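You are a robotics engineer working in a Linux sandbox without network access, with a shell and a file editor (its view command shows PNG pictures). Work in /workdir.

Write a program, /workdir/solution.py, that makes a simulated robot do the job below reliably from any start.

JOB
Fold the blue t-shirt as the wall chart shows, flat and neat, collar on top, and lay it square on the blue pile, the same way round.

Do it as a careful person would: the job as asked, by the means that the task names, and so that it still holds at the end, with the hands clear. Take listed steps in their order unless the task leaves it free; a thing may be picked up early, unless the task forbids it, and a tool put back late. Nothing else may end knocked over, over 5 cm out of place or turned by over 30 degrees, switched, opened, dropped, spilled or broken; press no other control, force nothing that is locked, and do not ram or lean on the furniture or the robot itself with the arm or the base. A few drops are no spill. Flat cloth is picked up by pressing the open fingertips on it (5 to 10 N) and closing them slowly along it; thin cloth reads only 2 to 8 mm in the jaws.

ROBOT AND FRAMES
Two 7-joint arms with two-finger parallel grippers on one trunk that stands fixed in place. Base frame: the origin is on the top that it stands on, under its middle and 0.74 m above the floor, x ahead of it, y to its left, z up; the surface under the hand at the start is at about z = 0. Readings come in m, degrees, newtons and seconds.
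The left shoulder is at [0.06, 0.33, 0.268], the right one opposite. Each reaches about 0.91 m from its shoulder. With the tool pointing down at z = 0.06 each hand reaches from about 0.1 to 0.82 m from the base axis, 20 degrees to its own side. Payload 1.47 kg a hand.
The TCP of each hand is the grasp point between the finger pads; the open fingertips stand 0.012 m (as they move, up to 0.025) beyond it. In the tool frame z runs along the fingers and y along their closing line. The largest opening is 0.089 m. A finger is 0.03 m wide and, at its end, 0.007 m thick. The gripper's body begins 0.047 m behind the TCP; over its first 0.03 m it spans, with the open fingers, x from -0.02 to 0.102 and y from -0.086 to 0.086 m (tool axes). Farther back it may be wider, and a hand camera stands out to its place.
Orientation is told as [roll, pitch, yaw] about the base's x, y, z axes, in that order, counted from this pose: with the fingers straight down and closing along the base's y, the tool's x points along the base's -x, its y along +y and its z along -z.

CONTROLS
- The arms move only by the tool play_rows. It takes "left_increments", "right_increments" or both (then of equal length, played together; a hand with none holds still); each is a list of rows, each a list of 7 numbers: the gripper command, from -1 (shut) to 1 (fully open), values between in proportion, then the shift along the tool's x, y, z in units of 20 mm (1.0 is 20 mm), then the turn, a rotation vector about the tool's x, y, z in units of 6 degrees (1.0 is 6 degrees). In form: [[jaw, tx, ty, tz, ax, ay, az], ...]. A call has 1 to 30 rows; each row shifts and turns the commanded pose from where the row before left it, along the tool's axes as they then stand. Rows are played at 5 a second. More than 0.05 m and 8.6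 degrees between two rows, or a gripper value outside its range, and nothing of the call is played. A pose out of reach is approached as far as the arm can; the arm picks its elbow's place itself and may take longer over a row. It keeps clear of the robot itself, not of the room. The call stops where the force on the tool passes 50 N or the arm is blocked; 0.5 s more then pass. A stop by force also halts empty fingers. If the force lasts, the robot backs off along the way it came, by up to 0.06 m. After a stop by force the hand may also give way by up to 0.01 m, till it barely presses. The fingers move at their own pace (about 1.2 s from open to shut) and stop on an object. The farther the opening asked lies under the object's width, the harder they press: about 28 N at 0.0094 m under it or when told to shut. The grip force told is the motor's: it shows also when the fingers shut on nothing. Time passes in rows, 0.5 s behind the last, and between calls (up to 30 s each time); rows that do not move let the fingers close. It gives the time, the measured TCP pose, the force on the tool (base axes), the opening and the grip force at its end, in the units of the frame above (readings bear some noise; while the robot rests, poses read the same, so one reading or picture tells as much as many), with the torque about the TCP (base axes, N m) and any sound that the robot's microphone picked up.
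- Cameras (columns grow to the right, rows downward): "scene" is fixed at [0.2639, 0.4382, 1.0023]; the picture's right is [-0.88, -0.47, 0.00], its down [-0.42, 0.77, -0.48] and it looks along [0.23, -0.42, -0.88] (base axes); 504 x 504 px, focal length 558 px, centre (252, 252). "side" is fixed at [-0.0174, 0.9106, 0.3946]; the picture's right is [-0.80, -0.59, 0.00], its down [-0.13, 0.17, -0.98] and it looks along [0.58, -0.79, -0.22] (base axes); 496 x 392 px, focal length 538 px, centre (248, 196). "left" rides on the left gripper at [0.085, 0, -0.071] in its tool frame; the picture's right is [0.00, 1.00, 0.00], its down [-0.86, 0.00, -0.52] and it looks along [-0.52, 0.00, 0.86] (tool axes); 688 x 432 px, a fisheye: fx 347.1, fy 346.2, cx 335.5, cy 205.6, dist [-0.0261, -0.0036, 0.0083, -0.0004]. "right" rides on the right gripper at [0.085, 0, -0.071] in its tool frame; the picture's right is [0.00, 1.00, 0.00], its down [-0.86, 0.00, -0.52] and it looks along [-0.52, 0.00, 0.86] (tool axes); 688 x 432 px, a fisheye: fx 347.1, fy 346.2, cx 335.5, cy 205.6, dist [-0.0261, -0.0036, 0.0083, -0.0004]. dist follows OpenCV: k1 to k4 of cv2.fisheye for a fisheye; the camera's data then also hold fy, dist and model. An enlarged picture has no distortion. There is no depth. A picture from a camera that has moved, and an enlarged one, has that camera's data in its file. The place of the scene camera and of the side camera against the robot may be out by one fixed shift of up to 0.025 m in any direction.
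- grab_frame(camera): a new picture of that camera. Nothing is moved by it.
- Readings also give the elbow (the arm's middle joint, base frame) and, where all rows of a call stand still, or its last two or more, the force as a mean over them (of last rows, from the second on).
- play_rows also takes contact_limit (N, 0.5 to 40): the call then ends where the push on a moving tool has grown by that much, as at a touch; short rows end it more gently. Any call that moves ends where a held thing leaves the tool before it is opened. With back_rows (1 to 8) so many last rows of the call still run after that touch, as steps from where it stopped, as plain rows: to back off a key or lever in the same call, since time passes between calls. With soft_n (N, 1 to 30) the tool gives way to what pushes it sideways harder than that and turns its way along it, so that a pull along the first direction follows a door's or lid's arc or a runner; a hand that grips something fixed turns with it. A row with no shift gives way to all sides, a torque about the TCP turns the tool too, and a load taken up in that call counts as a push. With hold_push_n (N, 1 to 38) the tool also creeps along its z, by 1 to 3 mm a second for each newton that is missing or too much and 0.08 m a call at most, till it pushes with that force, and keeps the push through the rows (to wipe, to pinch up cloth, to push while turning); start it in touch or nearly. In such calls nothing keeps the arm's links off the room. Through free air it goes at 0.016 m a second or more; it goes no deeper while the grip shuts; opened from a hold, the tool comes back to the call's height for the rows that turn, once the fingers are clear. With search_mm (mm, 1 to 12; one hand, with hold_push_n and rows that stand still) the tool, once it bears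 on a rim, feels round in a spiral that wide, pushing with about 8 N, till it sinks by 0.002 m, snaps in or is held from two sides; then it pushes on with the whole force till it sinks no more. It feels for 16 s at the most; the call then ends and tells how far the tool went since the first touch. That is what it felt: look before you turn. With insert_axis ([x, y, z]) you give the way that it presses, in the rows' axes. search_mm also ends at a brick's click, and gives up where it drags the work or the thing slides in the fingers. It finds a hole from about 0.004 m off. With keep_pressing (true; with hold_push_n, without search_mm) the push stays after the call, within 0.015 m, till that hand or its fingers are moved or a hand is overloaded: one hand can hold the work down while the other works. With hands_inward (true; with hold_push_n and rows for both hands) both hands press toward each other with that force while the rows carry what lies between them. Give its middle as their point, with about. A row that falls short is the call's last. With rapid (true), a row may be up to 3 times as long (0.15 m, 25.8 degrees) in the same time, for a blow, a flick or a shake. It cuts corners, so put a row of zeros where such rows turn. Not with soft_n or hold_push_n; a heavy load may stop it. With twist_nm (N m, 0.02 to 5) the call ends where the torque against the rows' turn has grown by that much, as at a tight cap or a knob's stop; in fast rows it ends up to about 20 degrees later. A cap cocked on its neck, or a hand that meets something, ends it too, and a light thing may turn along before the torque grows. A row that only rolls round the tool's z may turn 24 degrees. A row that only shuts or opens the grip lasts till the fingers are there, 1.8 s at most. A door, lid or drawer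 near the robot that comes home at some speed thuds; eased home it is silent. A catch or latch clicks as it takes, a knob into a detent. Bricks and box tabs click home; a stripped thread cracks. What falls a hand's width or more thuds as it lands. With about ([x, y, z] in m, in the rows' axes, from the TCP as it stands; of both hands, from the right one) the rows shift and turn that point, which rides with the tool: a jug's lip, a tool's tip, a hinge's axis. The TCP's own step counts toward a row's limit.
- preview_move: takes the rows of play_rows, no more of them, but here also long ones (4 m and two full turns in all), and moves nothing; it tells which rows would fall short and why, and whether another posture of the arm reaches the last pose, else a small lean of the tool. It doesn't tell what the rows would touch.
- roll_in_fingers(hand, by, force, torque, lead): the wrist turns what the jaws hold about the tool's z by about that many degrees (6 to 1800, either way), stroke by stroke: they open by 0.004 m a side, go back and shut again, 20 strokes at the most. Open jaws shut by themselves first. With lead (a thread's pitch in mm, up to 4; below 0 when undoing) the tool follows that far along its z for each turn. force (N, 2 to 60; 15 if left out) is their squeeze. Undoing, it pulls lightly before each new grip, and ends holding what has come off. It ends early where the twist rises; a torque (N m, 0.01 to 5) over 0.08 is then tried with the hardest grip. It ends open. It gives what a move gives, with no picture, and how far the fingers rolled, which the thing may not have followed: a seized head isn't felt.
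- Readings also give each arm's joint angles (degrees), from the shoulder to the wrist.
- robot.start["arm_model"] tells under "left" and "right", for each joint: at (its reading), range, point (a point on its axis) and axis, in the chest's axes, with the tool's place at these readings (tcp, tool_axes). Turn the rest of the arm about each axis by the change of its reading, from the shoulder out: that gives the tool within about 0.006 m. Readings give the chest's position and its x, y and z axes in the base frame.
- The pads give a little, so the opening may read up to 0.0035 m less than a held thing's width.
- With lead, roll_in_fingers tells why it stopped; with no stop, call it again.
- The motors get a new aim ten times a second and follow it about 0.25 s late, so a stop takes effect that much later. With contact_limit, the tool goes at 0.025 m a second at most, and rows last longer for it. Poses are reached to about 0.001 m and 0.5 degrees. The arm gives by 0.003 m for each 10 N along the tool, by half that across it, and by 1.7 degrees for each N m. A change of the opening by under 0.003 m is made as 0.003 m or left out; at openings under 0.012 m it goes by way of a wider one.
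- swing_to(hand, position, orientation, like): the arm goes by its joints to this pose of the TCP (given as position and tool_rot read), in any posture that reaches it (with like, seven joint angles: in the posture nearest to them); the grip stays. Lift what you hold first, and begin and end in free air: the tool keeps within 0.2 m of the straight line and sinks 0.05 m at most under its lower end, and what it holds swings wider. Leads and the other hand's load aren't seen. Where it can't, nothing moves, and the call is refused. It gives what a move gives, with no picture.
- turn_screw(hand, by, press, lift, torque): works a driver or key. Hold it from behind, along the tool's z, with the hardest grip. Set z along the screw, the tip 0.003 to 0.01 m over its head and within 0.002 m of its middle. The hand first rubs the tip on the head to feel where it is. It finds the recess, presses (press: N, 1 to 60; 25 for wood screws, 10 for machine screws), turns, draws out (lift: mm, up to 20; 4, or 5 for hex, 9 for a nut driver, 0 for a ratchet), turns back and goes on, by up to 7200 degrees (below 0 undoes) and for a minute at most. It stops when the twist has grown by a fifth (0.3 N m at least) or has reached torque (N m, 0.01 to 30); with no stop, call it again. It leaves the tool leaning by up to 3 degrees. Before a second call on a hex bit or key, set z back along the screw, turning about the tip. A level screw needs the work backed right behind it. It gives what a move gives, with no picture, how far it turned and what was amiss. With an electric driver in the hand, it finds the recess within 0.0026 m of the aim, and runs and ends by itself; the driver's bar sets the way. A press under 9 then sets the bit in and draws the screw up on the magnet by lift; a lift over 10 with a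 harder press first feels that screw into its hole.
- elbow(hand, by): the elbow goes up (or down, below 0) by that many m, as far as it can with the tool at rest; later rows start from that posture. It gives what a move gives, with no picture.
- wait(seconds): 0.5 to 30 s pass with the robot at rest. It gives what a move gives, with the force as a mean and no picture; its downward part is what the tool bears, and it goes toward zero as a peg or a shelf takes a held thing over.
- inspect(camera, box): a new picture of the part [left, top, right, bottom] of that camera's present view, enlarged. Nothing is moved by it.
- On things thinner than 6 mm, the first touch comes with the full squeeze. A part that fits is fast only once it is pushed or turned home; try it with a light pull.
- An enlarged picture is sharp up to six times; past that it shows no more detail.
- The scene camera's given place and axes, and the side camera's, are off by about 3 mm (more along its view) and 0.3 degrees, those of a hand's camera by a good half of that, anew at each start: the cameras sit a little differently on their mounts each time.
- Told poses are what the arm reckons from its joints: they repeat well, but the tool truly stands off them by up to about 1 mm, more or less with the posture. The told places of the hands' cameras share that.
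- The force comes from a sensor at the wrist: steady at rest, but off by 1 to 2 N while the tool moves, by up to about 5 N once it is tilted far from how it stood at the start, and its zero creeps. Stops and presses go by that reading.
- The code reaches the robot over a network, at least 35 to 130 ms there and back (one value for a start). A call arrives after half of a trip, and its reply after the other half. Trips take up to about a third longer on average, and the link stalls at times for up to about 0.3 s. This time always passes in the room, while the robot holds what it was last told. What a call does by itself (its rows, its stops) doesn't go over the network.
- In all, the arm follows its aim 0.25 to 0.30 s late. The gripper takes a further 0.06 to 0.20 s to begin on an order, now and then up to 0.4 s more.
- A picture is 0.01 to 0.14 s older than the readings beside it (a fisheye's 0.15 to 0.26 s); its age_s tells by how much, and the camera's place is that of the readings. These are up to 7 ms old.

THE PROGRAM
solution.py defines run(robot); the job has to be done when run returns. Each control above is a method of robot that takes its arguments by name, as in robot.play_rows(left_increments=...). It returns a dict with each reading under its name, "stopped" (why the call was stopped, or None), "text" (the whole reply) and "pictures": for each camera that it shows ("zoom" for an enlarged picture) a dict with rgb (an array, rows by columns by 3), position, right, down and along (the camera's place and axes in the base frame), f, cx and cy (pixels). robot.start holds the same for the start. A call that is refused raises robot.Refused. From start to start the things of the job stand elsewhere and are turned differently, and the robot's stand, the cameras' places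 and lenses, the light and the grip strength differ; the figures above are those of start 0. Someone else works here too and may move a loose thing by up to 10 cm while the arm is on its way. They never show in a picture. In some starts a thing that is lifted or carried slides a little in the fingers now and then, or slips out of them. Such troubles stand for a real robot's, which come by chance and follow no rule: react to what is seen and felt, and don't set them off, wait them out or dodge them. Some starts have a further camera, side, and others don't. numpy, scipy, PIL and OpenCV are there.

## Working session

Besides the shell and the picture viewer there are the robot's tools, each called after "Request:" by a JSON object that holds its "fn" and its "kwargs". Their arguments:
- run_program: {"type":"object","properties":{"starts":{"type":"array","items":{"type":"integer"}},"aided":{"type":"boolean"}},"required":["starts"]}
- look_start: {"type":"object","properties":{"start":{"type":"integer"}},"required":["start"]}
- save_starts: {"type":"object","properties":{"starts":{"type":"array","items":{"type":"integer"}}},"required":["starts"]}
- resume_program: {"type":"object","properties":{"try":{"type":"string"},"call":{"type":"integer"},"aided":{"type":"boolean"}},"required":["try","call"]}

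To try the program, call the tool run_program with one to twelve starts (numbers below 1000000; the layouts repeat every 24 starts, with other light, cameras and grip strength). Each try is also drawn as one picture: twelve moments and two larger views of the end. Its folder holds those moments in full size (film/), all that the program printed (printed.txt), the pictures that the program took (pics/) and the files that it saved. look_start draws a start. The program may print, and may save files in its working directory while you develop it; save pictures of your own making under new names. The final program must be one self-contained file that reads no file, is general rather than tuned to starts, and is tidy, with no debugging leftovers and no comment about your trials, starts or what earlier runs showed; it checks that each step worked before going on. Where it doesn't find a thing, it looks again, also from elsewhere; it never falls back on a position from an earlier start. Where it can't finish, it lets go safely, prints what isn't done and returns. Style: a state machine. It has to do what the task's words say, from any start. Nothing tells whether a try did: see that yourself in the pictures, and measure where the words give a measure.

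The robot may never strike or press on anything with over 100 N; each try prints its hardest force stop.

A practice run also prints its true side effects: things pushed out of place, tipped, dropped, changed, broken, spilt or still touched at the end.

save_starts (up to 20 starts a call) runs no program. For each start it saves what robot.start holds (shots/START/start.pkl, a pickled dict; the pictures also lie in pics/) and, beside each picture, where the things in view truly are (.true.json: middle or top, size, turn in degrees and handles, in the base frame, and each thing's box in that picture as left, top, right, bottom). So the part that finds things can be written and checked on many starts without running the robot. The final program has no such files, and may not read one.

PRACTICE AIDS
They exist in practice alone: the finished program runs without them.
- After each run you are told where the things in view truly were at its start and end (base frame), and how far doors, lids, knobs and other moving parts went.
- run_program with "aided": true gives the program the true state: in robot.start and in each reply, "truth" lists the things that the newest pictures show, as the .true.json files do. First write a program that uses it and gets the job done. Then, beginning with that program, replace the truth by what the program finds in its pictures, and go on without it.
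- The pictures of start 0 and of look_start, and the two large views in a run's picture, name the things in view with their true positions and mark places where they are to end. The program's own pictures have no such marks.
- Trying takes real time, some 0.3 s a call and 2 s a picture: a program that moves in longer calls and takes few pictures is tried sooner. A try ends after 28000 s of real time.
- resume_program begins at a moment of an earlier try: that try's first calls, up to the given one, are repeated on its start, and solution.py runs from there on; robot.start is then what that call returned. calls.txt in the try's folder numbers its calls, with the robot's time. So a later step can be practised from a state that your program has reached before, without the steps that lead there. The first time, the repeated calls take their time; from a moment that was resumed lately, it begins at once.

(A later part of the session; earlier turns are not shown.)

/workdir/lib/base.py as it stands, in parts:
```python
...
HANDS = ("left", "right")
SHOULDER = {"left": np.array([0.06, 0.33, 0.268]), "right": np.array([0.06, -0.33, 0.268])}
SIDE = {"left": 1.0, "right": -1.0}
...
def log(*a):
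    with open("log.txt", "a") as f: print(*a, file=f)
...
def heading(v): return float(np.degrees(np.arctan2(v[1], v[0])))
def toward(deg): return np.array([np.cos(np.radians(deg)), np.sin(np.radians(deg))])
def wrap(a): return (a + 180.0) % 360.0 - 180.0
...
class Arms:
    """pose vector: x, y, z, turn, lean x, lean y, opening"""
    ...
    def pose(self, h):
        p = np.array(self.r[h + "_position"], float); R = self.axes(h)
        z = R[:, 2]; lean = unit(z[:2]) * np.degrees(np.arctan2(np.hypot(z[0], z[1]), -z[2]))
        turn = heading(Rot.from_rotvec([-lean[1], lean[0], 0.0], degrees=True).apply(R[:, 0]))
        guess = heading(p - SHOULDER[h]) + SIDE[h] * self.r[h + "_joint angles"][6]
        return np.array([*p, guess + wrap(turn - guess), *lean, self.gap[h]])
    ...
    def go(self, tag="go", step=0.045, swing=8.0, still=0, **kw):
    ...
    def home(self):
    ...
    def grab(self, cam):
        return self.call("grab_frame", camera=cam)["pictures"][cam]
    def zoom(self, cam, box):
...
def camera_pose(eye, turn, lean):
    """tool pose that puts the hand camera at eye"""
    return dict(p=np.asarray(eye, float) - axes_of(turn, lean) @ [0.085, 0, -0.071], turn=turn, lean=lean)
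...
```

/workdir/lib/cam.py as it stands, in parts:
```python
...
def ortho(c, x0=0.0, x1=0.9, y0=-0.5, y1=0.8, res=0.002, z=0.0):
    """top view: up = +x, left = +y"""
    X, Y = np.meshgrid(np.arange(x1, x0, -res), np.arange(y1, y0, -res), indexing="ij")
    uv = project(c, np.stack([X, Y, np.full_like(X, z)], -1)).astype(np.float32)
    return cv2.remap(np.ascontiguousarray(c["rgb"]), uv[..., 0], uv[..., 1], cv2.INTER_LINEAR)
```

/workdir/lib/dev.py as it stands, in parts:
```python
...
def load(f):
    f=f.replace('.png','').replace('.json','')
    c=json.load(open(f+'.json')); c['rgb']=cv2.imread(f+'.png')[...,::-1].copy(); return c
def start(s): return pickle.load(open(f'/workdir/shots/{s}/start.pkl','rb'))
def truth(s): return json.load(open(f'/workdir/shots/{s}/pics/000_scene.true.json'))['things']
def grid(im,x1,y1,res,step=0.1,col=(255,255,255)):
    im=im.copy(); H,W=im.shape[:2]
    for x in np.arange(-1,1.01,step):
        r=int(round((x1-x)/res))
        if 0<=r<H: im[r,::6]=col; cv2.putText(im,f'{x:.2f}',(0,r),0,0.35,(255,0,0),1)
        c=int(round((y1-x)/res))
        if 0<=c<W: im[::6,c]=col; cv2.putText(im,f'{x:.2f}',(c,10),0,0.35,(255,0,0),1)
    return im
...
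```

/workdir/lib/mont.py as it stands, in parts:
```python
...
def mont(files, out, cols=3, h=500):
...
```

```bash
cd /workdir; cat lib/vis.py lib/shape.py lib/dev.py lib/build.sh; cat e3.py
```

```text
def blue(rgb):
    im = cv2.GaussianBlur(rgb, (0, 0), 0.8).astype(np.float32)
    r, g, b = im[..., 0], im[..., 1], im[..., 2]
    return ((b > 1.4 * g + 3) & (b > 1.7 * r + 3)).astype(np.uint8)
def lowest_ray(c, hold):
    m = cv2.morphologyEx(blue(c["rgb"]), cv2.MORPH_CLOSE, np.ones((5, 5)))
    m = cv2.morphologyEx(m, cv2.MORPH_OPEN, np.ones((2, 2)))
    v, u = np.nonzero(m)
    d = rays(c, np.stack([u, v], -1)); o = np.array(c["position"])
    t = (d[:, :2] @ (hold[:2] - o[:2])) / np.sum(d[:, :2] ** 2, 1)
    P = o + d * t[:, None]
    near = (np.linalg.norm(P[:, :2] - hold[:2], axis=1) < 0.14) & (t > 0)
    m[v[~near], u[~near]] = 0
    n, lab, st, _ = cv2.connectedComponentsWithStats(m)
    own = lab[v, u] == 1 + np.argmax(st[1:, 4])
    low = own & (P[:, 2] < P[own, 2].min() + 0.012)
    p = P[low].mean(0); p[2] = P[own, 2].min()
    return o, unit(p - o), p
def meet(lines):
    M = [np.eye(3) - np.outer(d, d) for _, d in lines]
    return np.linalg.solve(sum(M), sum(m @ o for m, (o, _) in zip(M, lines)))
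def best_turn(h, line, places, spins=None):
    spins = spins or [0] * len(places)
    az = [heading(np.asarray(p)[:2] - SHOULDER[h][:2]) for p in places]
    return min((line + 180 * k for k in range(-3, 4)), key=lambda t: max(abs(t + s - a) for a, s in zip(az, spins)))
def pinch(A, gap=0.04, push=7, z=0.033, **spots):
    A.go('over', **{h: [dict(p=(*s[0][:2], 0.11), turn=s[1], lean=(0, 0), gap=gap), dict(p=(*s[0][:2], z))] for h, s in spots.items()})
    A.go('press', **{h: dict() for h in spots}, still=1, hold_push_n=push)
    A.shut(list(spots), push)
def top_look(A, c, h='left', zoom=True):
    A.go('look', **{h: camera_pose((c[0] + 0.02, c[1], 0.56), 0, (18, 0)) | dict(gap=0.0888)})
    return A.grab(h)
def tr(A):
    T = shirt_truth(A); log('   truth', T['own_corners'], T['neck'], T['lies_open'], T['top_z']); return T
from scipy import ndimage
CELL = 0.002
X0, Y0, NX, NY = 0.0, -0.55, 450, 650
def cell_xy(ij): return np.asarray(ij, float) * CELL + [X0, Y0]
def xy_cell(p):
    ij = np.rint((np.asarray(p)[..., :2] - [X0, Y0]) / CELL).astype(int)
    return np.clip(ij[..., 0], 0, NX - 1), np.clip(ij[..., 1], 0, NY - 1)
GRID = cell_xy(np.moveaxis(np.mgrid[:NX, :NY], 0, -1))
def top_view(c, z=0.003):
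    uv = project(c, np.dstack([GRID, np.full((NX, NY), z)])).astype(np.float32)
    return cv2.remap(np.ascontiguousarray(c["rgb"]), uv[..., 0], uv[..., 1], cv2.INTER_LINEAR)
def colours(rgb):
    im = cv2.GaussianBlur(rgb, (0, 0), 0.6).astype(np.float32)
    r, g, b = im[..., 0], im[..., 1], im[..., 2]
    navy = (b > 1.35 * g + 2) & (b > 1.6 * r + 2)
    gold = (r > 1.9 * b + 10) & (g > 1.6 * b + 10)
    red = (r > 2.0 * g + 15)
    return navy, gold, red
def turned(pts, ang):
    c, s = np.cos(ang), np.sin(ang)
    return np.stack([pts[..., 0] * c - pts[..., 1] * s, pts[..., 0] * s + pts[..., 1] * c], -1)
def resample(pts, step, closed):
    pts = np.vstack([pts, pts[:1]]) if closed else np.asarray(pts)
    s = np.r_[0, np.cumsum(np.linalg.norm(np.diff(pts, axis=0), axis=1))]
    t = np.linspace(0, s[-1], int(s[-1] / step) + 1, endpoint=not closed)
    return np.stack([np.interp(t, s, pts[:, k]) for k in (0, 1)], -1)
def normals(pts, closed, span=2):
    i = np.arange(len(pts))
    d = pts[(i + span) % len(pts)] - pts[i - span] if closed else pts[np.minimum(i + span, len(pts) - 1)] - pts[np.maximum(i - span, 0)]
    d /= np.linalg.norm(d, axis=1, keepdims=True) + 1e-12
    return np.stack([d[:, 1], -d[:, 0]], -1)
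class Outline:
    def __init__(self, mask):
        self.mask = mask
        rim = max(cv2.findContours(mask.astype(np.uint8), cv2.RETR_EXTERNAL, cv2.CHAIN_APPROX_NONE)[0], key=len)[:, 0, ::-1]
        rim = ndimage.gaussian_filter1d(cell_xy(rim), 1.0, axis=0, mode="wrap")
        if np.sum(rim[:, 0] * np.roll(rim[:, 1], -1) - rim[:, 1] * np.roll(rim[:, 0], -1)) < 0: rim = rim[::-1]
        self.pts = resample(rim, 0.002, True)
        self.normal = normals(self.pts, True, 4)
        self.pts += self.normal * CELL / 2
        index = np.full((NX, NY), -1); index[xy_cell(self.pts)] = np.arange(len(self.pts))
        self.nearest = index[tuple(ndimage.distance_transform_edt(index < 0, return_distances=False, return_indices=True))]
        self.area = mask.sum() * CELL**2
        self.middle = GRID[mask].mean(0)
    def gaps(self, pts, nrm):
        k = self.nearest[xy_cell(pts)]
        return k, np.linalg.norm(self.pts[k] - pts, axis=-1), np.sum(self.normal[k] * nrm, -1)
    def settle(self, pts, nrm, pose, reach=(0.02, 0.014, 0.01, 0.007, 0.005, 0.005)):
        pose = np.array(pose, float)
        for r in reach:
            p, n = turned(pts, pose[2]) + pose[:2], turned(nrm, pose[2])
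            k, d, agree = self.gaps(p, n)
            w = (agree > 0.7) / (1 + (d / r) ** 2) ** 2
            mid = p.mean(0); q = p - mid
            J = np.stack([n[:, 0], n[:, 1], q[:, 0] * n[:, 1] - q[:, 1] * n[:, 0]], -1)
            x = np.linalg.solve(J.T @ (J * w[:, None]) + np.diag([0.05, 0.05, 0.0005]), J.T @ (w * np.sum((self.pts[k] - p) * n, 1)))
            pose = np.array([*(mid + turned(pose[:2] - mid, x[2]) + x[:2]), pose[2] + x[2]])
        _, d, agree = self.gaps(turned(pts, pose[2]) + pose[:2], turned(nrm, pose[2]))
        return pose, (agree > 0.8) / (1 + (d / 0.005) ** 4)
    def find(self, part):
        pts, nrm = part
        p, n = self.pts[::3], self.normal[::3]
        anchors = np.linspace(3, len(pts) - 4, 7).astype(int)
        ang = (np.arctan2(n[:, 1], n[:, 0])[:, None] - np.arctan2(nrm[anchors, 1], nrm[anchors, 0])).ravel()
        org = np.repeat(p, len(anchors), 0) - turned(np.tile(pts[anchors], (len(p), 1)), ang)
        _, d, agree = self.gaps(turned(pts[None, ::2], ang[:, None]) + org[:, None], turned(nrm[None, ::2], ang[:, None]))
        score = np.mean((agree > 0.7) / (1 + (d / 0.012) ** 2), 1)
        fits = [self.settle(pts, nrm, [*org[i], ang[i]]) for i in np.argsort(-score)[:12]]
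        pose, hit = max(fits, key=lambda f: f[1].mean())
        return pose, hit.mean()
LENGTH = 0.45
HALF = np.array([(0, 0), (0, 0.157), (0.10, 0.157), (LENGTH - 0.185, 0.157), (LENGTH - 0.2, 0.191), (LENGTH - 0.121, 0.247), (LENGTH - 0.085, 0.196), (LENGTH - 0.049, 0.135), (LENGTH - 0.005, 0.064), (LENGTH, 0.055), (LENGTH - 0.010, 0.03), (LENGTH - 0.013, 0)])
def part(*pts):
    p = resample(np.vstack(pts), 0.005, False)
    return p, normals(p, False)
FLIP = np.array([1, -1])
PARTS = {"hem": part(HALF[2::-1], HALF[1:3] * FLIP),
         "collar": part(HALF[6:] * FLIP, HALF[-2:5:-1]),
         "sleeveA": part(HALF[3:] * FLIP, HALF[-2:-4:-1]),
         "sleeveB": part(HALF[-3:] * FLIP, HALF[-2:2:-1]),
         "whole": part(HALF * FLIP, HALF[-2::-1])}
def shirt_mask(c, ignore=None):
    navy, gold, red = colours(top_view(c))
    m = navy | gold | red
    if ignore is not None: m &= ~ignore
    m = ndimage.binary_opening(ndimage.binary_fill_holes(ndimage.binary_closing(m)))
    lab, n = ndimage.label(m)
    size = ndimage.sum(navy, lab, np.arange(1, n + 1))
    return lab == 1 + np.argmax(size)
import json,pickle,sys,glob,os
exec(open('/workdir/lib/base.py').read()); exec(open('/workdir/lib/cam.py').read())
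from lib.mont import mont
def load(f):
    f=f.replace('.png','').replace('.json','')
    c=json.load(open(f+'.json')); c['rgb']=cv2.imread(f+'.png')[...,::-1].copy(); return c
def start(s): return pickle.load(open(f'/workdir/shots/{s}/start.pkl','rb'))
def truth(s): return json.load(open(f'/workdir/shots/{s}/pics/000_scene.true.json'))['things']
def grid(im,x1,y1,res,step=0.1,col=(255,255,255)):
    im=im.copy(); H,W=im.shape[:2]
    for x in np.arange(-1,1.01,step):
        r=int(round((x1-x)/res))
        if 0<=r<H: im[r,::6]=col; cv2.putText(im,f'{x:.2f}',(0,r),0,0.35,(255,0,0),1)
        c=int(round((y1-x)/res))
        if 0<=c<W: im[::6,c]=col; cv2.putText(im,f'{x:.2f}',(c,10),0,0.35,(255,0,0),1)
    return im
exec(open('/workdir/lib/shape.py').read())
def show(im,box=(0.1,0.78,-0.15,0.62),k=1.0,marks=(),text=None):
    """grid image -> display (up=+x,left=+y), bgr"""
    i0,j0=xy_cell(np.array([box[0],box[2]])); i1,j1=xy_cell(np.array([box[1],box[3]]))
    o=cv2.resize(np.ascontiguousarray(im[i0:i1,j0:j1][::-1,::-1,::-1]),None,fx=k,fy=k,interpolation=cv2.INTER_CUBIC)
    for pts,col in marks:
        for p in np.atleast_2d(pts):
            cv2.circle(o,(int(((j1-1)-(p[1]-Y0)/CELL+.5)*k),int(((i1-1)-(p[0]-X0)/CELL+.5)*k)),1 if np.ndim(pts)>1 else 4,col,-1)
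    for n,t in enumerate((text or '').split('\n')): cv2.putText(o,t,(3,14+15*n),0,0.45,(0,0,255),1)
    return o
#!/bin/bash
cat /workdir/lib/base.py /workdir/lib/cam.py "$@" > /workdir/solution.py; python3 -m py_compile /workdir/solution.py && date
def run(robot):
    A = Arms(robot)
    T = shirt_truth(A); c=np.array(T['centre'])
    mode = {(0.425,0.044):0,(0.415,0.044):1,(0.415,0.069):2,(0.391,0.065):3,(0.408,0.038):4,(0.479,0.136):5,(0.374,0.101):6,(0.477,0.055):7,(0.318,0.134):8,(0.43,0.158):9}[tuple(T['centre'][:2])]
    A.home()
    a=heading(np.array(T['neck'])-c)
    def loc(x,y): return np.array([*(c[:2]+toward(a)*x+toward(a+90)*y),0])
    g=[loc(-0.08,0.08),loc(-0.08,0.08),loc(-0.08,0.08),loc(-0.08,0.08),loc(-0.04,-0.09),loc(-0.04,-0.09),loc(0.09,-0.04),loc(0.09,-0.04),loc(-0.095,0.035),loc(-0.095,0.035)][mode]
    hold=np.array([0.36,0.10,0.58])
    turn=best_turn('left',heading(g-c)+90,[g,hold])
    A.go(right=dict(p=(0.36,-0.22,0.25),turn=-90,lean=(0,60)))
    pinch(A,left=(g,turn))
    A.go('lift',left=[dict(p=(*g[:2],0.25)),dict(p=hold)],still=3)
    c1=A.grab('right'); o1,d1,p1=lowest_ray(c1,hold); tr(A)
    A.go(right=dict(p=(p1[0]+0.07,p1[1]-0.14,max(p1[2],0.1)+0.04)))
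    c2=A.grab('right'); o2,d2,p2=lowest_ray(c2,hold); tr(A)
    tip=meet([(o1,d1),(o2,d2)]); log('tip',p1,p2,tip)
    g=tip+[0,0,0.022]; d=np.array([0,np.sin(np.radians(60)),-0.5])
    A.go('reach',right=[dict(p=g-[0,0.07,0]),dict(p=g)])
    A.grab('right')
    A.go('shut',right=dict(gap=0.0),still=1)
    A.grab('side')
    L=np.linalg.norm(hold-[0,0,0.015]-g); log('length',L)
    yr=-0.03; yl=yr+L
    tl=best_turn('left',90,[hold,(0.3,yl),(0.55,yl)])
    A.go('stretch',left=[dict(p=(0.33,0.3,0.5)),dict(p=(0.25,yl,0.38),turn=tl)],right=[dict(p=(0.33,0.02,0.22),lean=(0,30)),dict(p=(0.25,yr,0.38),lean=(0,0))],still=3)
    A.grab('side'); A.grab('scene'); tr(A)
    A.go('lay',left=[dict(p=(0.56,yl,0.05)),dict(p=(0.58,yl,0.035))],right=[dict(p=(0.56,yr,0.05)),dict(p=(0.58,yr,0.035))],step=0.035)
    A.go('free',left=[dict(gap=0.06),dict(p=(0.55,yl,0.15))],right=[dict(gap=0.06),dict(p=(0.55,yr,0.15))])
    A.go('look',left=camera_pose((0.44,0.22,0.56),0,(18,0))|dict(gap=0.0888),right=dict(p=(0.35,-0.2,0.3),turn=0))
    A.grab('left'); A.grab('scene'); T=tr(A)
```

View /workdir/runs/006_start23/film.png

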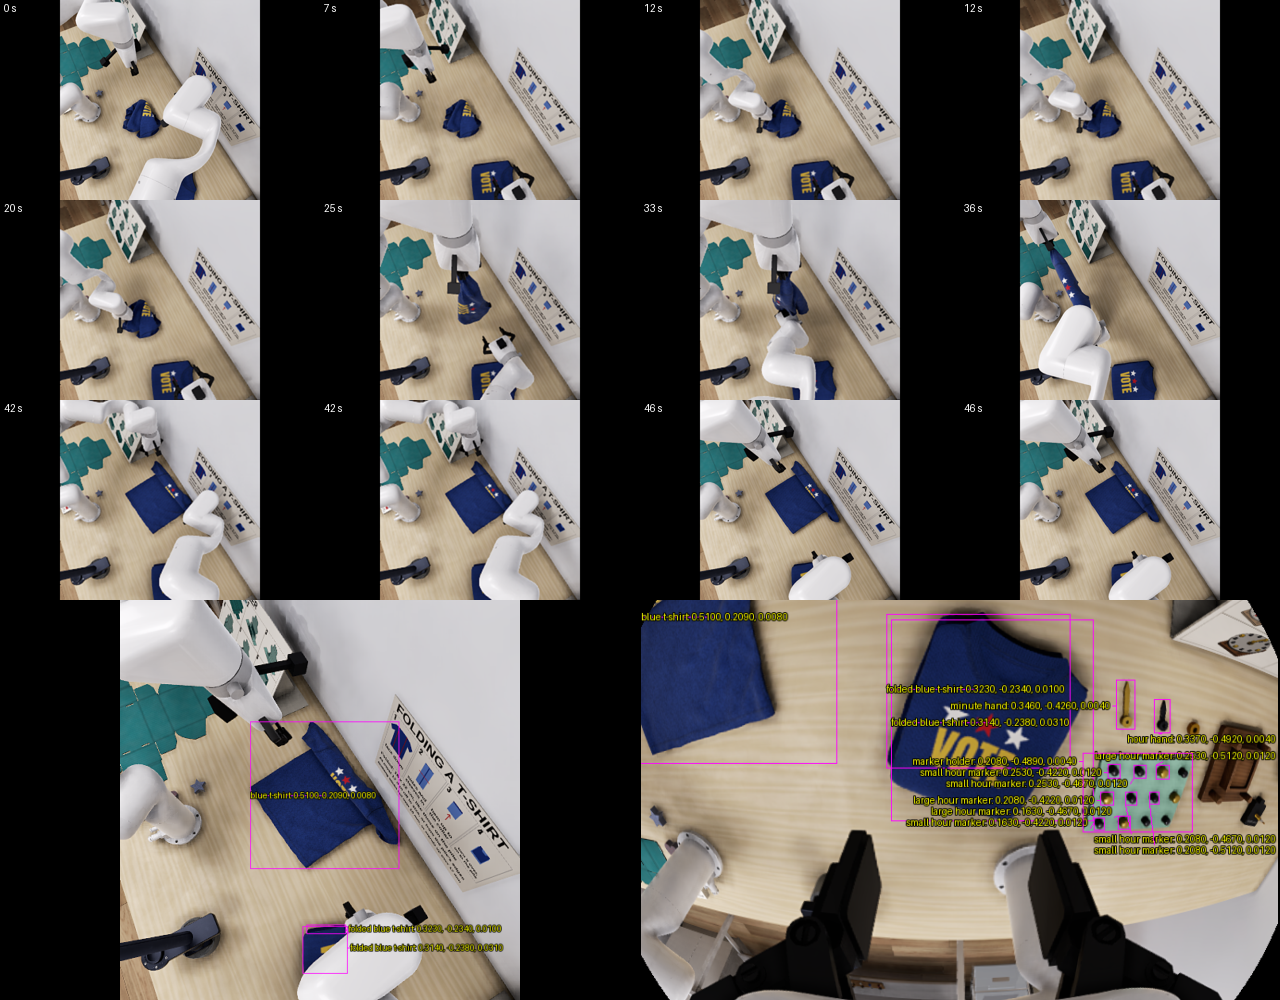

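```bash
cd /workdir; cat lib/mont.py; cat runs/006_start23/log.txt | cut -c1-220; ls runs/006_start23 runs/006_start23/pics; ls v | head -80; cat shots/0/pics/000_scene.true.json | head -c 3000
```

```text
import sys, cv2, numpy as np
def mont(files, out, cols=3, h=500):
    ims=[]
    for f in files:
        im=cv2.imread(f) if isinstance(f,str) else f
        s=h/im.shape[0]; im=cv2.resize(im,None,fx=s,fy=s,interpolation=cv2.INTER_AREA if s<1 else cv2.INTER_CUBIC)
        if isinstance(f,str): cv2.putText(im,f.split('/')[-1][:-4],(4,16),0,0.55,(0,0,255),2)
        ims.append(im)
    rows=[np.hstack([i[:h] if i.shape[0]>=h else np.pad(i,((0,h-i.shape[0]),(0,0),(0,0))) for i in ims[a:a+cols]]) for a in range(0,len(ims),cols)]
    W=max(r.shape[1] for r in rows)
    cv2.imwrite(out,np.vstack([np.pad(r,((0,0),(0,W-r.shape[1]),(0,0))) for r in rows]))
if __name__=='__main__':
    mont(sys.argv[4:],sys.argv[1],int(sys.argv[2]),int(sys.argv[3]))
#1 [3s t=2.0] spin  | l [0.368 0.281 0.362] [-39   0   0] F[-0.1, 0.7, 0.4] w88.8 | r [ 0.462 -0.03   0.33 ] [37  0  0] F[0.0, 0.2, -0.1] w88.8
#2 [6s t=3.9] home  | l [0.27  0.271 0.4  ] [0 0 0] F[0.0, 0.3, 0.2] w88.8 | r [ 0.3   -0.221  0.4  ] [0 0 0] F[-0.2, 0.2, 0.2] w88.8
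left [20.9, -47.1, -2.6, 126.1, -1.8, 101.2, 18.4]
right [23.9, -38.9, 0.2, 122.1, 0.2, 96.8, 23.7]
#3 [10s t=7.3] go  | l [0.27  0.271 0.4  ] [0 0 0] F[-0.1, 0.3, 0.2] w88.8 | r [ 0.361 -0.22   0.25 ] [-90   0  60] F[0.1, 0.1, -0.9] w88.8
#4 [21s t=11.5] over  | l [0.234 0.189 0.034] [-123    0    0] F[-0.7, 0.6, -0.1] w39.9 | r [ 0.361 -0.22   0.25 ] [-90   0  60] F[0.1, 0.0, -0.9] w88.8
#5 [34s t=12.5] press  | l [0.235 0.189 0.029] [-123    0    0] F[-0.2, 0.1, 0.7] w39.9 | r [ 0.361 -0.22   0.25 ] [-90   0  60] F[0.1, 0.0, -0.9] w88.8
#6 [173s t=19.8] shut  | l [0.237 0.188 0.028] [-123    1    0] F[0.9, -0.9, 6.5] w2.7 | r [ 0.361 -0.22   0.25 ] [-90   0  60] F[0.3, 0.0, -1.0] w88.8
#7 [254s t=23.8] lift  | l [0.361 0.097 0.576] [-123    0    0] F[0.0, 0.3, -0.6] w2.7 | r [ 0.361 -0.22   0.25 ] [-90   0  60] F[0.2, 0.0, -0.8] w88.8
   short {'left': 0.0056} [array([ 63.,   5., -28.,  49.,   3., 126., -87.])] chest axes: [[1.0, 0.0, 0.0], [0.0, 1.0, 0.0], [0.0, 0.0, 1.0]]
   truth [[0.345, 0.065, 0.224], [0.435, 0.178, 0.069], [0.331, 0.119, 0.085], [0.359, 0.094, 0.549]] [0.376, 0.066, 0.308] 0.13 0.566
#9 [280s t=25.5] go  | l [0.361 0.097 0.576] [-123    0    0] F[0.0, 0.5, -0.8] w2.7 | r [ 0.413 -0.043  0.14 ] [-90   0  60] F[0.6, 0.1, -0.9] w88.8
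   truth [[0.416, 0.072, 0.22], [0.369, 0.192, 0.065], [0.363, 0.085, 0.084], [0.359, 0.094, 0.549]] [0.423, 0.085, 0.312] 0.13 0.566
tip [0.343 0.097 0.09 ] [0.355 0.097 0.074] [0.339 0.174 0.066]
#11 [315s t=27.3] reach  | l [0.361 0.097 0.576] [-123    0    0] F[-0.3, 0.6, -0.4] w2.7 | r [0.339 0.176 0.09 ] [-90   0  60] F[-0.1, -0.1, -1.4] w88.8
#13 [431s t=33.1] shut  | l [0.361 0.097 0.576] [-123    0    0] F[-0.3, 0.3, -0.5] w2.7 | r [0.339 0.176 0.09 ] [-90   0  60] F[0.0, -0.1, -0.7] w3.6
length 0.4828917350404132
#15 [501s t=36.4] stretch  | l [0.251 0.453 0.379] [-90   0   0] F[-0.4, -1.5, -0.2] w2.7 | r [ 0.25  -0.031  0.38 ] [-90   0   0] F[0.0, 1.6, -0.4] w3.6
   truth [[0.256, 0.338, 0.065], [0.259, 0.043, 0.088], [0.25, -0.04, 0.392], [0.251, 0.45, 0.354]] [0.282, 0.207, 0.314] 0.18 0.405
#18 [545s t=39.8] lay  | l [0.581 0.454 0.036] [-90   0   0] F[-0.1, -1.2, 0.8] w2.7 | r [ 0.58  -0.028  0.035] [-90   0   0] F[0.0, 1.4, 0.4] w3.6
#19 [563s t=42.4] free  | l [0.549 0.453 0.149] [-90   0   0] F[-0.5, 0.4, -0.2] w60.1 | r [ 0.55  -0.031  0.151] [-90   0   0] F[-0.1, 0.4, 0.0] w60.5
#20 [568s t=45.5] look  | l [0.38  0.22  0.467] [ 0 18  0] F[0.5, 0.6, 0.5] w88.8 | r [ 0.35  -0.201  0.3  ] [0 0 0] F[0.1, 0.3, -0.4] w60.5
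   truth [[0.295, 0.343, 0.004], [0.334, 0.032, 0.004], [0.604, -0.022, 0.016], [0.583, 0.453, 0.014]] [0.583, 0.208, 0.001] 0.72 0.041
runs/006_start23:
calls.txt
film
film.png
log.txt
pics
printed.txt
solution.py

runs/006_start23/pics:
000_left.json
000_left.png
000_right.json
000_right.png
000_scene.json
000_scene.png
000_side.json
000_side.png
011_right.json
011_right.png
014_right.json
014_right.png
016_right.json
016_right.png
019_side.json
019_side.png
021_side.json
021_side.png
022_scene.json
022_scene.png
027_left.json
027_left.png
028_scene.json
028_scene.png
a.png
b.png
m0.png
m1.png
m2.png
{"time_s": 0.0, "things": [{"name": "blue t-shirt", "centre": [0.367, 0.143, 0.022], "corners": [[0.288, 0.236, 0.003], [0.325, 0.044, 0.011], [0.47, 0.097, 0.002], [0.391, 0.268, 0.023]], "top_z": 0.062, "own_corners": [[0.368, 0.174, 0.001], [0.345, 0.155, 0.002], [0.385, 0.087, 0.001], [0.284, 0.175, 0.006]], "lies_open": 0.25, "neck": [0.448, 0.139, 0.012], "box": [220, 311, 336, 437]}, {"name": "folded blue t-shirt", "centre": [0.416, -0.092, 0.031], "size": [0.189, 0.229, 0.021], "yaw": -121.0, "tilt": 0, "foot_top_z": [0.021, 0.042], "box": [249, 203, 370, 313]}, {"name": "folded blue t-shirt", "centre": [0.424, -0.09, 0.01], "size": [0.189, 0.229, 0.021], "yaw": -124.0, "tilt": 0, "foot_top_z": [-0.002, 0.022], "box": [241, 243, 359, 316]}, {"name": "star paperweight", "centre": [0.205, 0.521, 0.008], "size": [0.048, 0.045, 0.016], "yaw": -82.0, "tilt": 0, "foot_top_z": [0.0, 0.016]}, {"name": "teal mailer right lid wing", "centre": [0.263, 0.732, 0.002], "handles": [[0.274, 0.703, 0.002]], "moves": "turns", "axis": [-1.0, 0.0, 0.0], "pivot": [0.261, 0.759, 0.002], "now": 0.0, "shut_open": [90.0, 0.0]}, {"name": "heart paperweight", "centre": [0.113, 0.521, 0.008],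 "size": [0.046, 0.044, 0.016], "yaw": -100.0, "tilt": 0, "foot_top_z": [0.0, 0.016]}, {"name": "minute hand", "centre": [0.396, -0.326, 0.004], "size": [0.016, 0.062, 0.008], "yaw": -82.0, "tilt": 0, "foot_top_z": [0.0, 0.008], "box": [344, 175, 372, 187]}, {"name": "mailer leaflet", "centre": [0.557, 0.846, 0.133], "size": [0.42, 0.193, 0.265], "yaw": -90.0, "tilt": 0, "foot_top_z": [0.0, 0.265]}]}
```

```bash
cd /workdir; cat > t.py <<'E'
from lib.dev import *
ims=[]
for s in range(24):
    c=start(s)['pictures']['scene']
    im=grid(ortho(c,0.0,0.85,-0.5,0.75,0.004),0.85,0.75,0.004)[...,::-1].copy()
    cv2.putText(im,str(s),(130,30),0,0.8,(0,0,255),2)
    ims.append(im)
mont(ims,'v/a.png',6,212)
for s in range(24):
    T=truth(s); sh=[t for t in T if t['name']=='blue t-shirt']; pl=[t for t in T if t['name'].startswith('folded')]
    print(s, sh[0]['centre'][:2] if sh else None, [(p['centre'][:2],p['yaw']+90) for p in pl][:1])
E
python3 t.py
```

```text
0 [0.367, 0.143] [([0.416, -0.092], -31.0)]
1 [0.223, 0.091] [([0.488, -0.092], 69.0)]
2 [0.26, 0.074] [([0.538, -0.122], 33.0)]
3 [0.43, 0.158] [([0.306, -0.183], 29.0)]
4 [0.335, 0.138] [([0.266, -0.102], 4.0)]
5 [0.425, 0.044] [([0.368, -0.229], 12.0)]
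6 [0.451, 0.229] [([0.248, -0.057], -5.0)]
7 [0.415, 0.044] [([0.314, -0.188], -12.0)]
8 [0.342, 0.313] [([0.234, 0.021], 24.0)]
9 [0.415, 0.069] [([0.352, -0.251], 22.0)]
10 [0.415, 0.168] [([0.282, -0.124], -30.0)]
11 [0.244, 0.118] [([0.286, -0.261], -8.0)]
12 [0.391, 0.065] [([0.285, -0.182], -5.0)]
13 [0.408, 0.038] [([0.275, -0.232], -30.0)]
14 [0.479, 0.136] [([0.317, -0.242], -10.0)]
15 [0.463, 0.218] [([0.308, -0.093], 9.0)]
16 [0.215, 0.015] [([0.489, -0.086], 18.0)]
17 [0.374, 0.101] [([0.436, -0.186], -9.0)]
18 [0.477, 0.055] [([0.273, -0.269], 6.0)]
19 [0.448, 0.094] [([0.253, -0.094], 6.0)]
20 [0.418, 0.215] [([0.393, -0.13], 31.0)]
21 [0.393, 0.111] [([0.289, -0.093], -15.0)]
22 [0.35, 0.035] [([0.371, -0.184], 3.0)]
23 [0.318, 0.134] [([0.314, -0.238], -22.0)]
```

View /workdir/v/a.png

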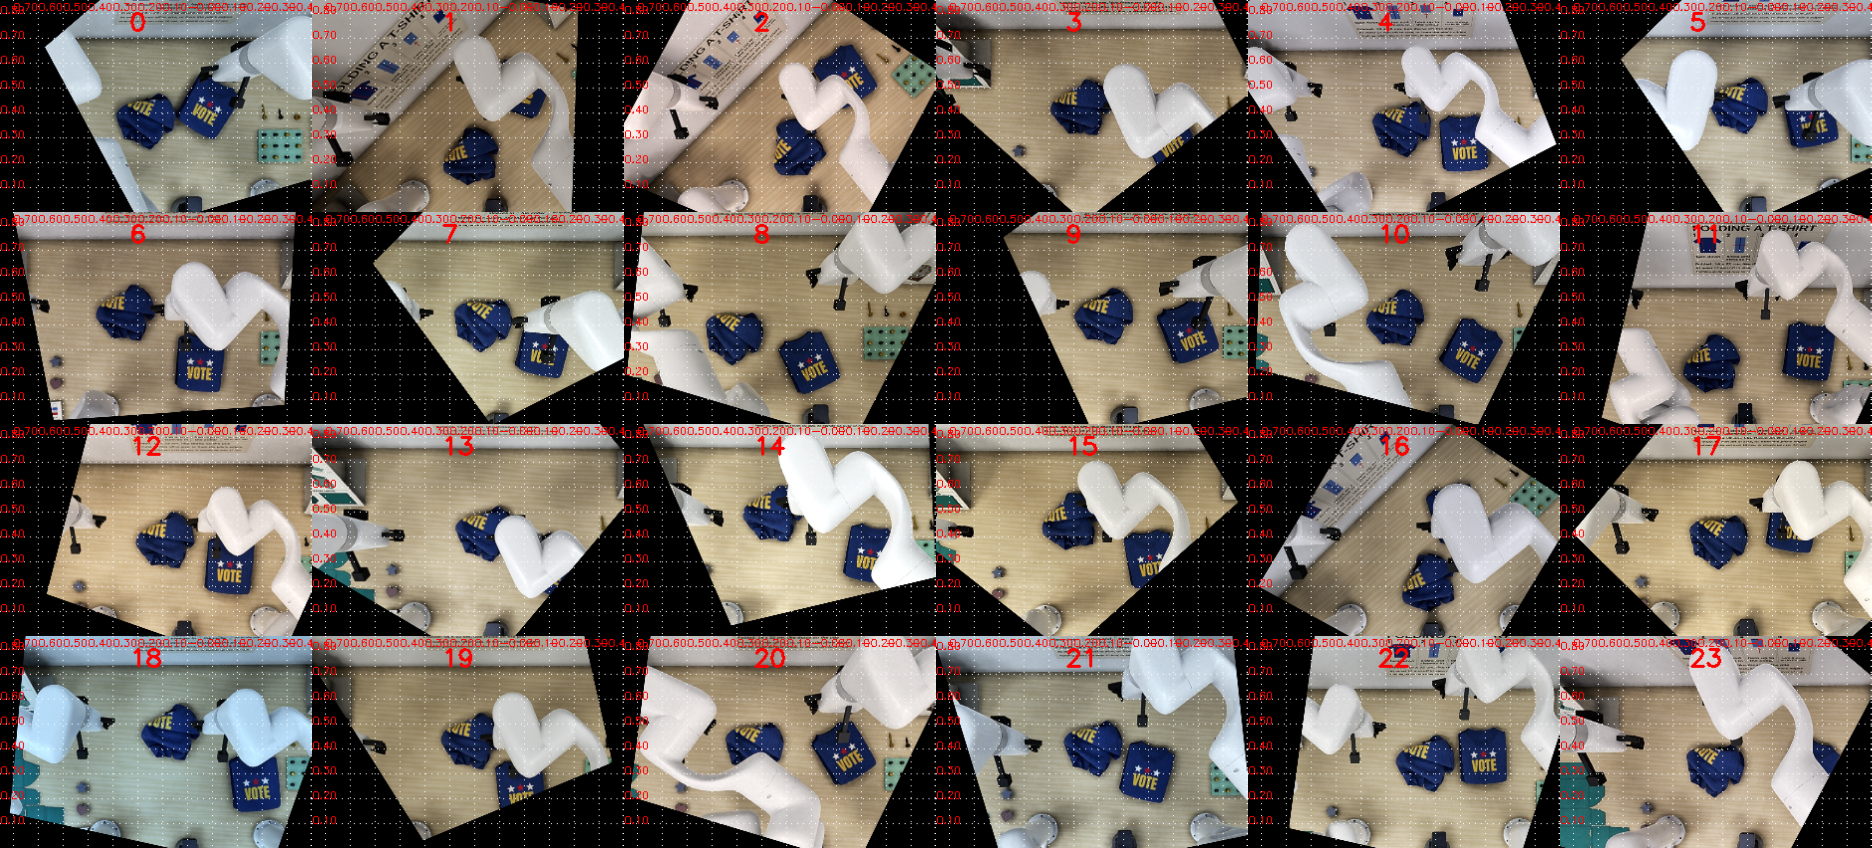

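```bash
cd /workdir; cat > t.py <<'E'
from lib.dev import *
c=load('runs/006_start23/pics/027_left')
a=c['rgb'][...,::-1]
b=grid(ortho(c,-0.1,0.85,-0.5,0.85,0.002),0.85,0.85,0.002)[...,::-1].copy()
mont([a,b],'v/a.png',2,480)
print({k:v for k,v in c.items() if k!='rgb'})
S=start(0); print(S['arm_model']['left']); print(S.keys())
E
python3 t.py; grep -h preview -A3 runs/00[12]*/calls.txt | head -20; ls runs
```

```text
{'position': [0.4402, 0.2198, 0.5606], 'right': [-0.0018, -1.0, -0.0032], 'down': [-0.9748, 0.001, 0.2234], 'along': [-0.2234, 0.0035, -0.9748], 'f': 347.1, 'cx': 335.5, 'cy': 205.6, 'fy': 346.2, 'dist': [-0.0261, -0.0036, 0.0083, -0.0004], 'model': 'fisheye', 'age_s': 0.183}
{'at': [-25.65, -13.77, 6.2, 122.76, 1.56, 70.95, 159.82], 'range': [[-175.0, 175.0], [-116.0, 118.0], [-175.0, 175.0], [-3.0, 181.0], [-175.0, 175.0], [-95.0, 178.0], [-175.0, 175.0]], 'point': [[0.06, 0.33, 0.0], [0.06, 0.33, 0.0], [-0.0029, 0.2998, 0.2846], [0.0453, 0.3166, 0.297], [0.3737, 0.4348, 0.2584], [0.3737, 0.4348, 0.2584], [0.445, 0.461, 0.1614]], 'axis': [[0.0, 0.0, -1.0], [-0.4329, 0.9014, 0.0], [0.2146, 0.103, -0.9713], [-0.3358, 0.9416, 0.0257], [-0.8874, -0.3254, 0.3265], [-0.3443, 0.9389, -0.0001], [0.0001, 0.0001, 1.0]], 'slides': [False, False, False, False, False, False, False], 'tcp': [0.445, 0.461, 0.0116], 'tool_axes': [[-1.0, 0.0007, 0.0001], [0.0007, 1.0, -0.0001], [-0.0001, -0.0001, -1.0]]}
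dict_keys(['stopped', 'text', 'time', 'left_position', 'left_tool_rot', 'left_wrist_force', 'left_wrist_torque', 'left_opening', 'left_grip_force', 'left_joint angles', 'left_elbow', 'right_position', 'right_tool_rot', 'right_wrist_force', 'right_wrist_torque', 'right_opening', 'right_grip_force', 'right_joint angles', 'right_elbow', 'chest position', 'chest axes', 'pictures', 'arm_model'])
003_start0
004_start0
004_start17
004_start6
004_start9
005_start0
005_start10
005_start15
005_start17
005_start20
005_start27
005_start6
005_start9
006_start12
006_start13
006_start14
006_start17
006_start18
006_start23
006_start3
006_start5
006_start7
006_start9grep: runs/00[12]*/calls.txt: No such file or directory
```

View /workdir/v/a.png

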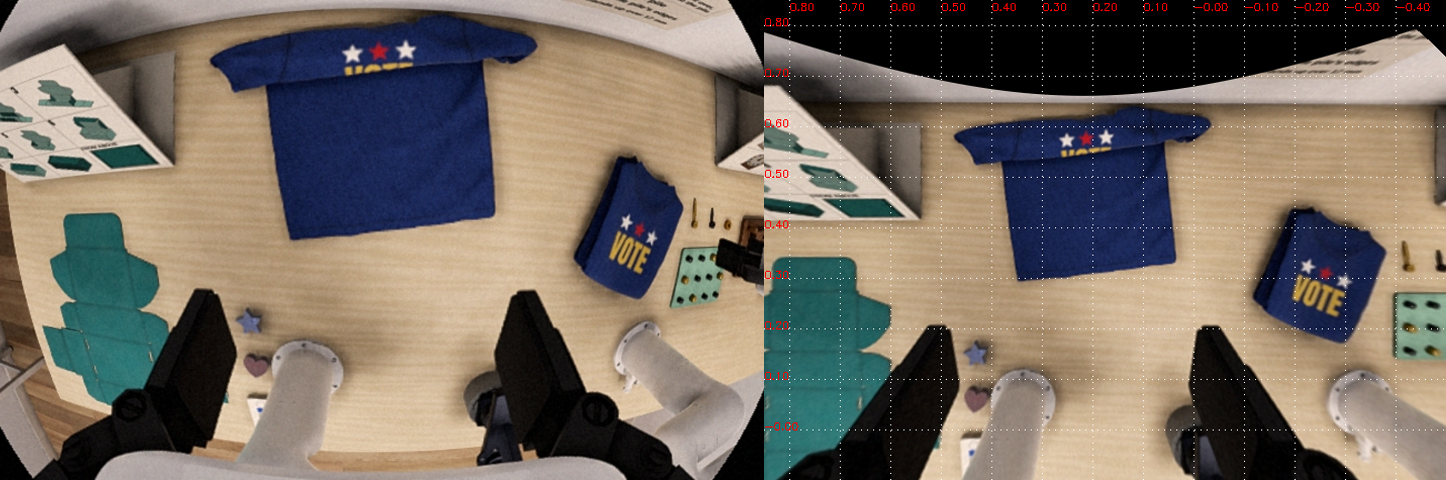

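```bash
cd /workdir; cat > e4.py <<'E'
import json
def run(robot):
    A = Arms(robot)
    A.home()
    A.go('survey',left=camera_pose((0.34,0.18,0.56),0,(36,0)),right=camera_pose((0.36,-0.2,0.56),0,(36,0)))
    A.grab('left'); A.grab('right')
    A.go('survey',left=camera_pose((0.34,0.18,0.56),0,(8,0)),right=camera_pose((0.36,-0.2,0.56),0,(8,0)))
    A.grab('left'); A.grab('right')
    A.go('mid',left=dict(p=(0.3,0.22,0.3),turn=0,lean=(0,0),gap=0.04),right=dict(p=(0.3,-0.1,0.3),turn=0,lean=(0,0),gap=0.04))
    rng=np.random.default_rng(int(abs(robot.start['left_position'][0])*1e4))
    out=[]
    for k in range(70):
        m=np.array([rng.uniform(.2,.62),rng.uniform(-.25,.45)]); s=rng.choice([0.12,0.15,0.15,0.18,0.3]); phi=rng.uniform(0,180); ln=rng.choice([0,15,30])
        z=rng.choice([0.03,0.03,0.25])
        Q={}
        for h in HANDS:
            o=toward(phi)*SIDE[h]; p=m+o*s/2; az=heading(p-SHOULDER[h][:2])
            Q[h]=np.array([*p,z,az+wrap(heading(o)-az),*(-o*ln),0.04])
        rows={}
        for h in HANDS:
            q0=A.pose(h); rows[h+'_increments']=A.rows(h,[q0+(Q[h]-q0)*t for t in (.25,.5,.75,1)])
        try: rep=robot.preview_move(**rows); t=rep['text']
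        except robot.Refused as e: t='REFUSED '+str(e)
        out.append(dict(m=m.tolist(),s=float(s),phi=phi,ln=int(ln),Q={h:Q[h].tolist() for h in HANDS},text=t))
    json.dump(out,open('prev.json','w'))
    log(rep.keys())
E
lib/build.sh e4.py
```

```text
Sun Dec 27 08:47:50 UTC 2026
```

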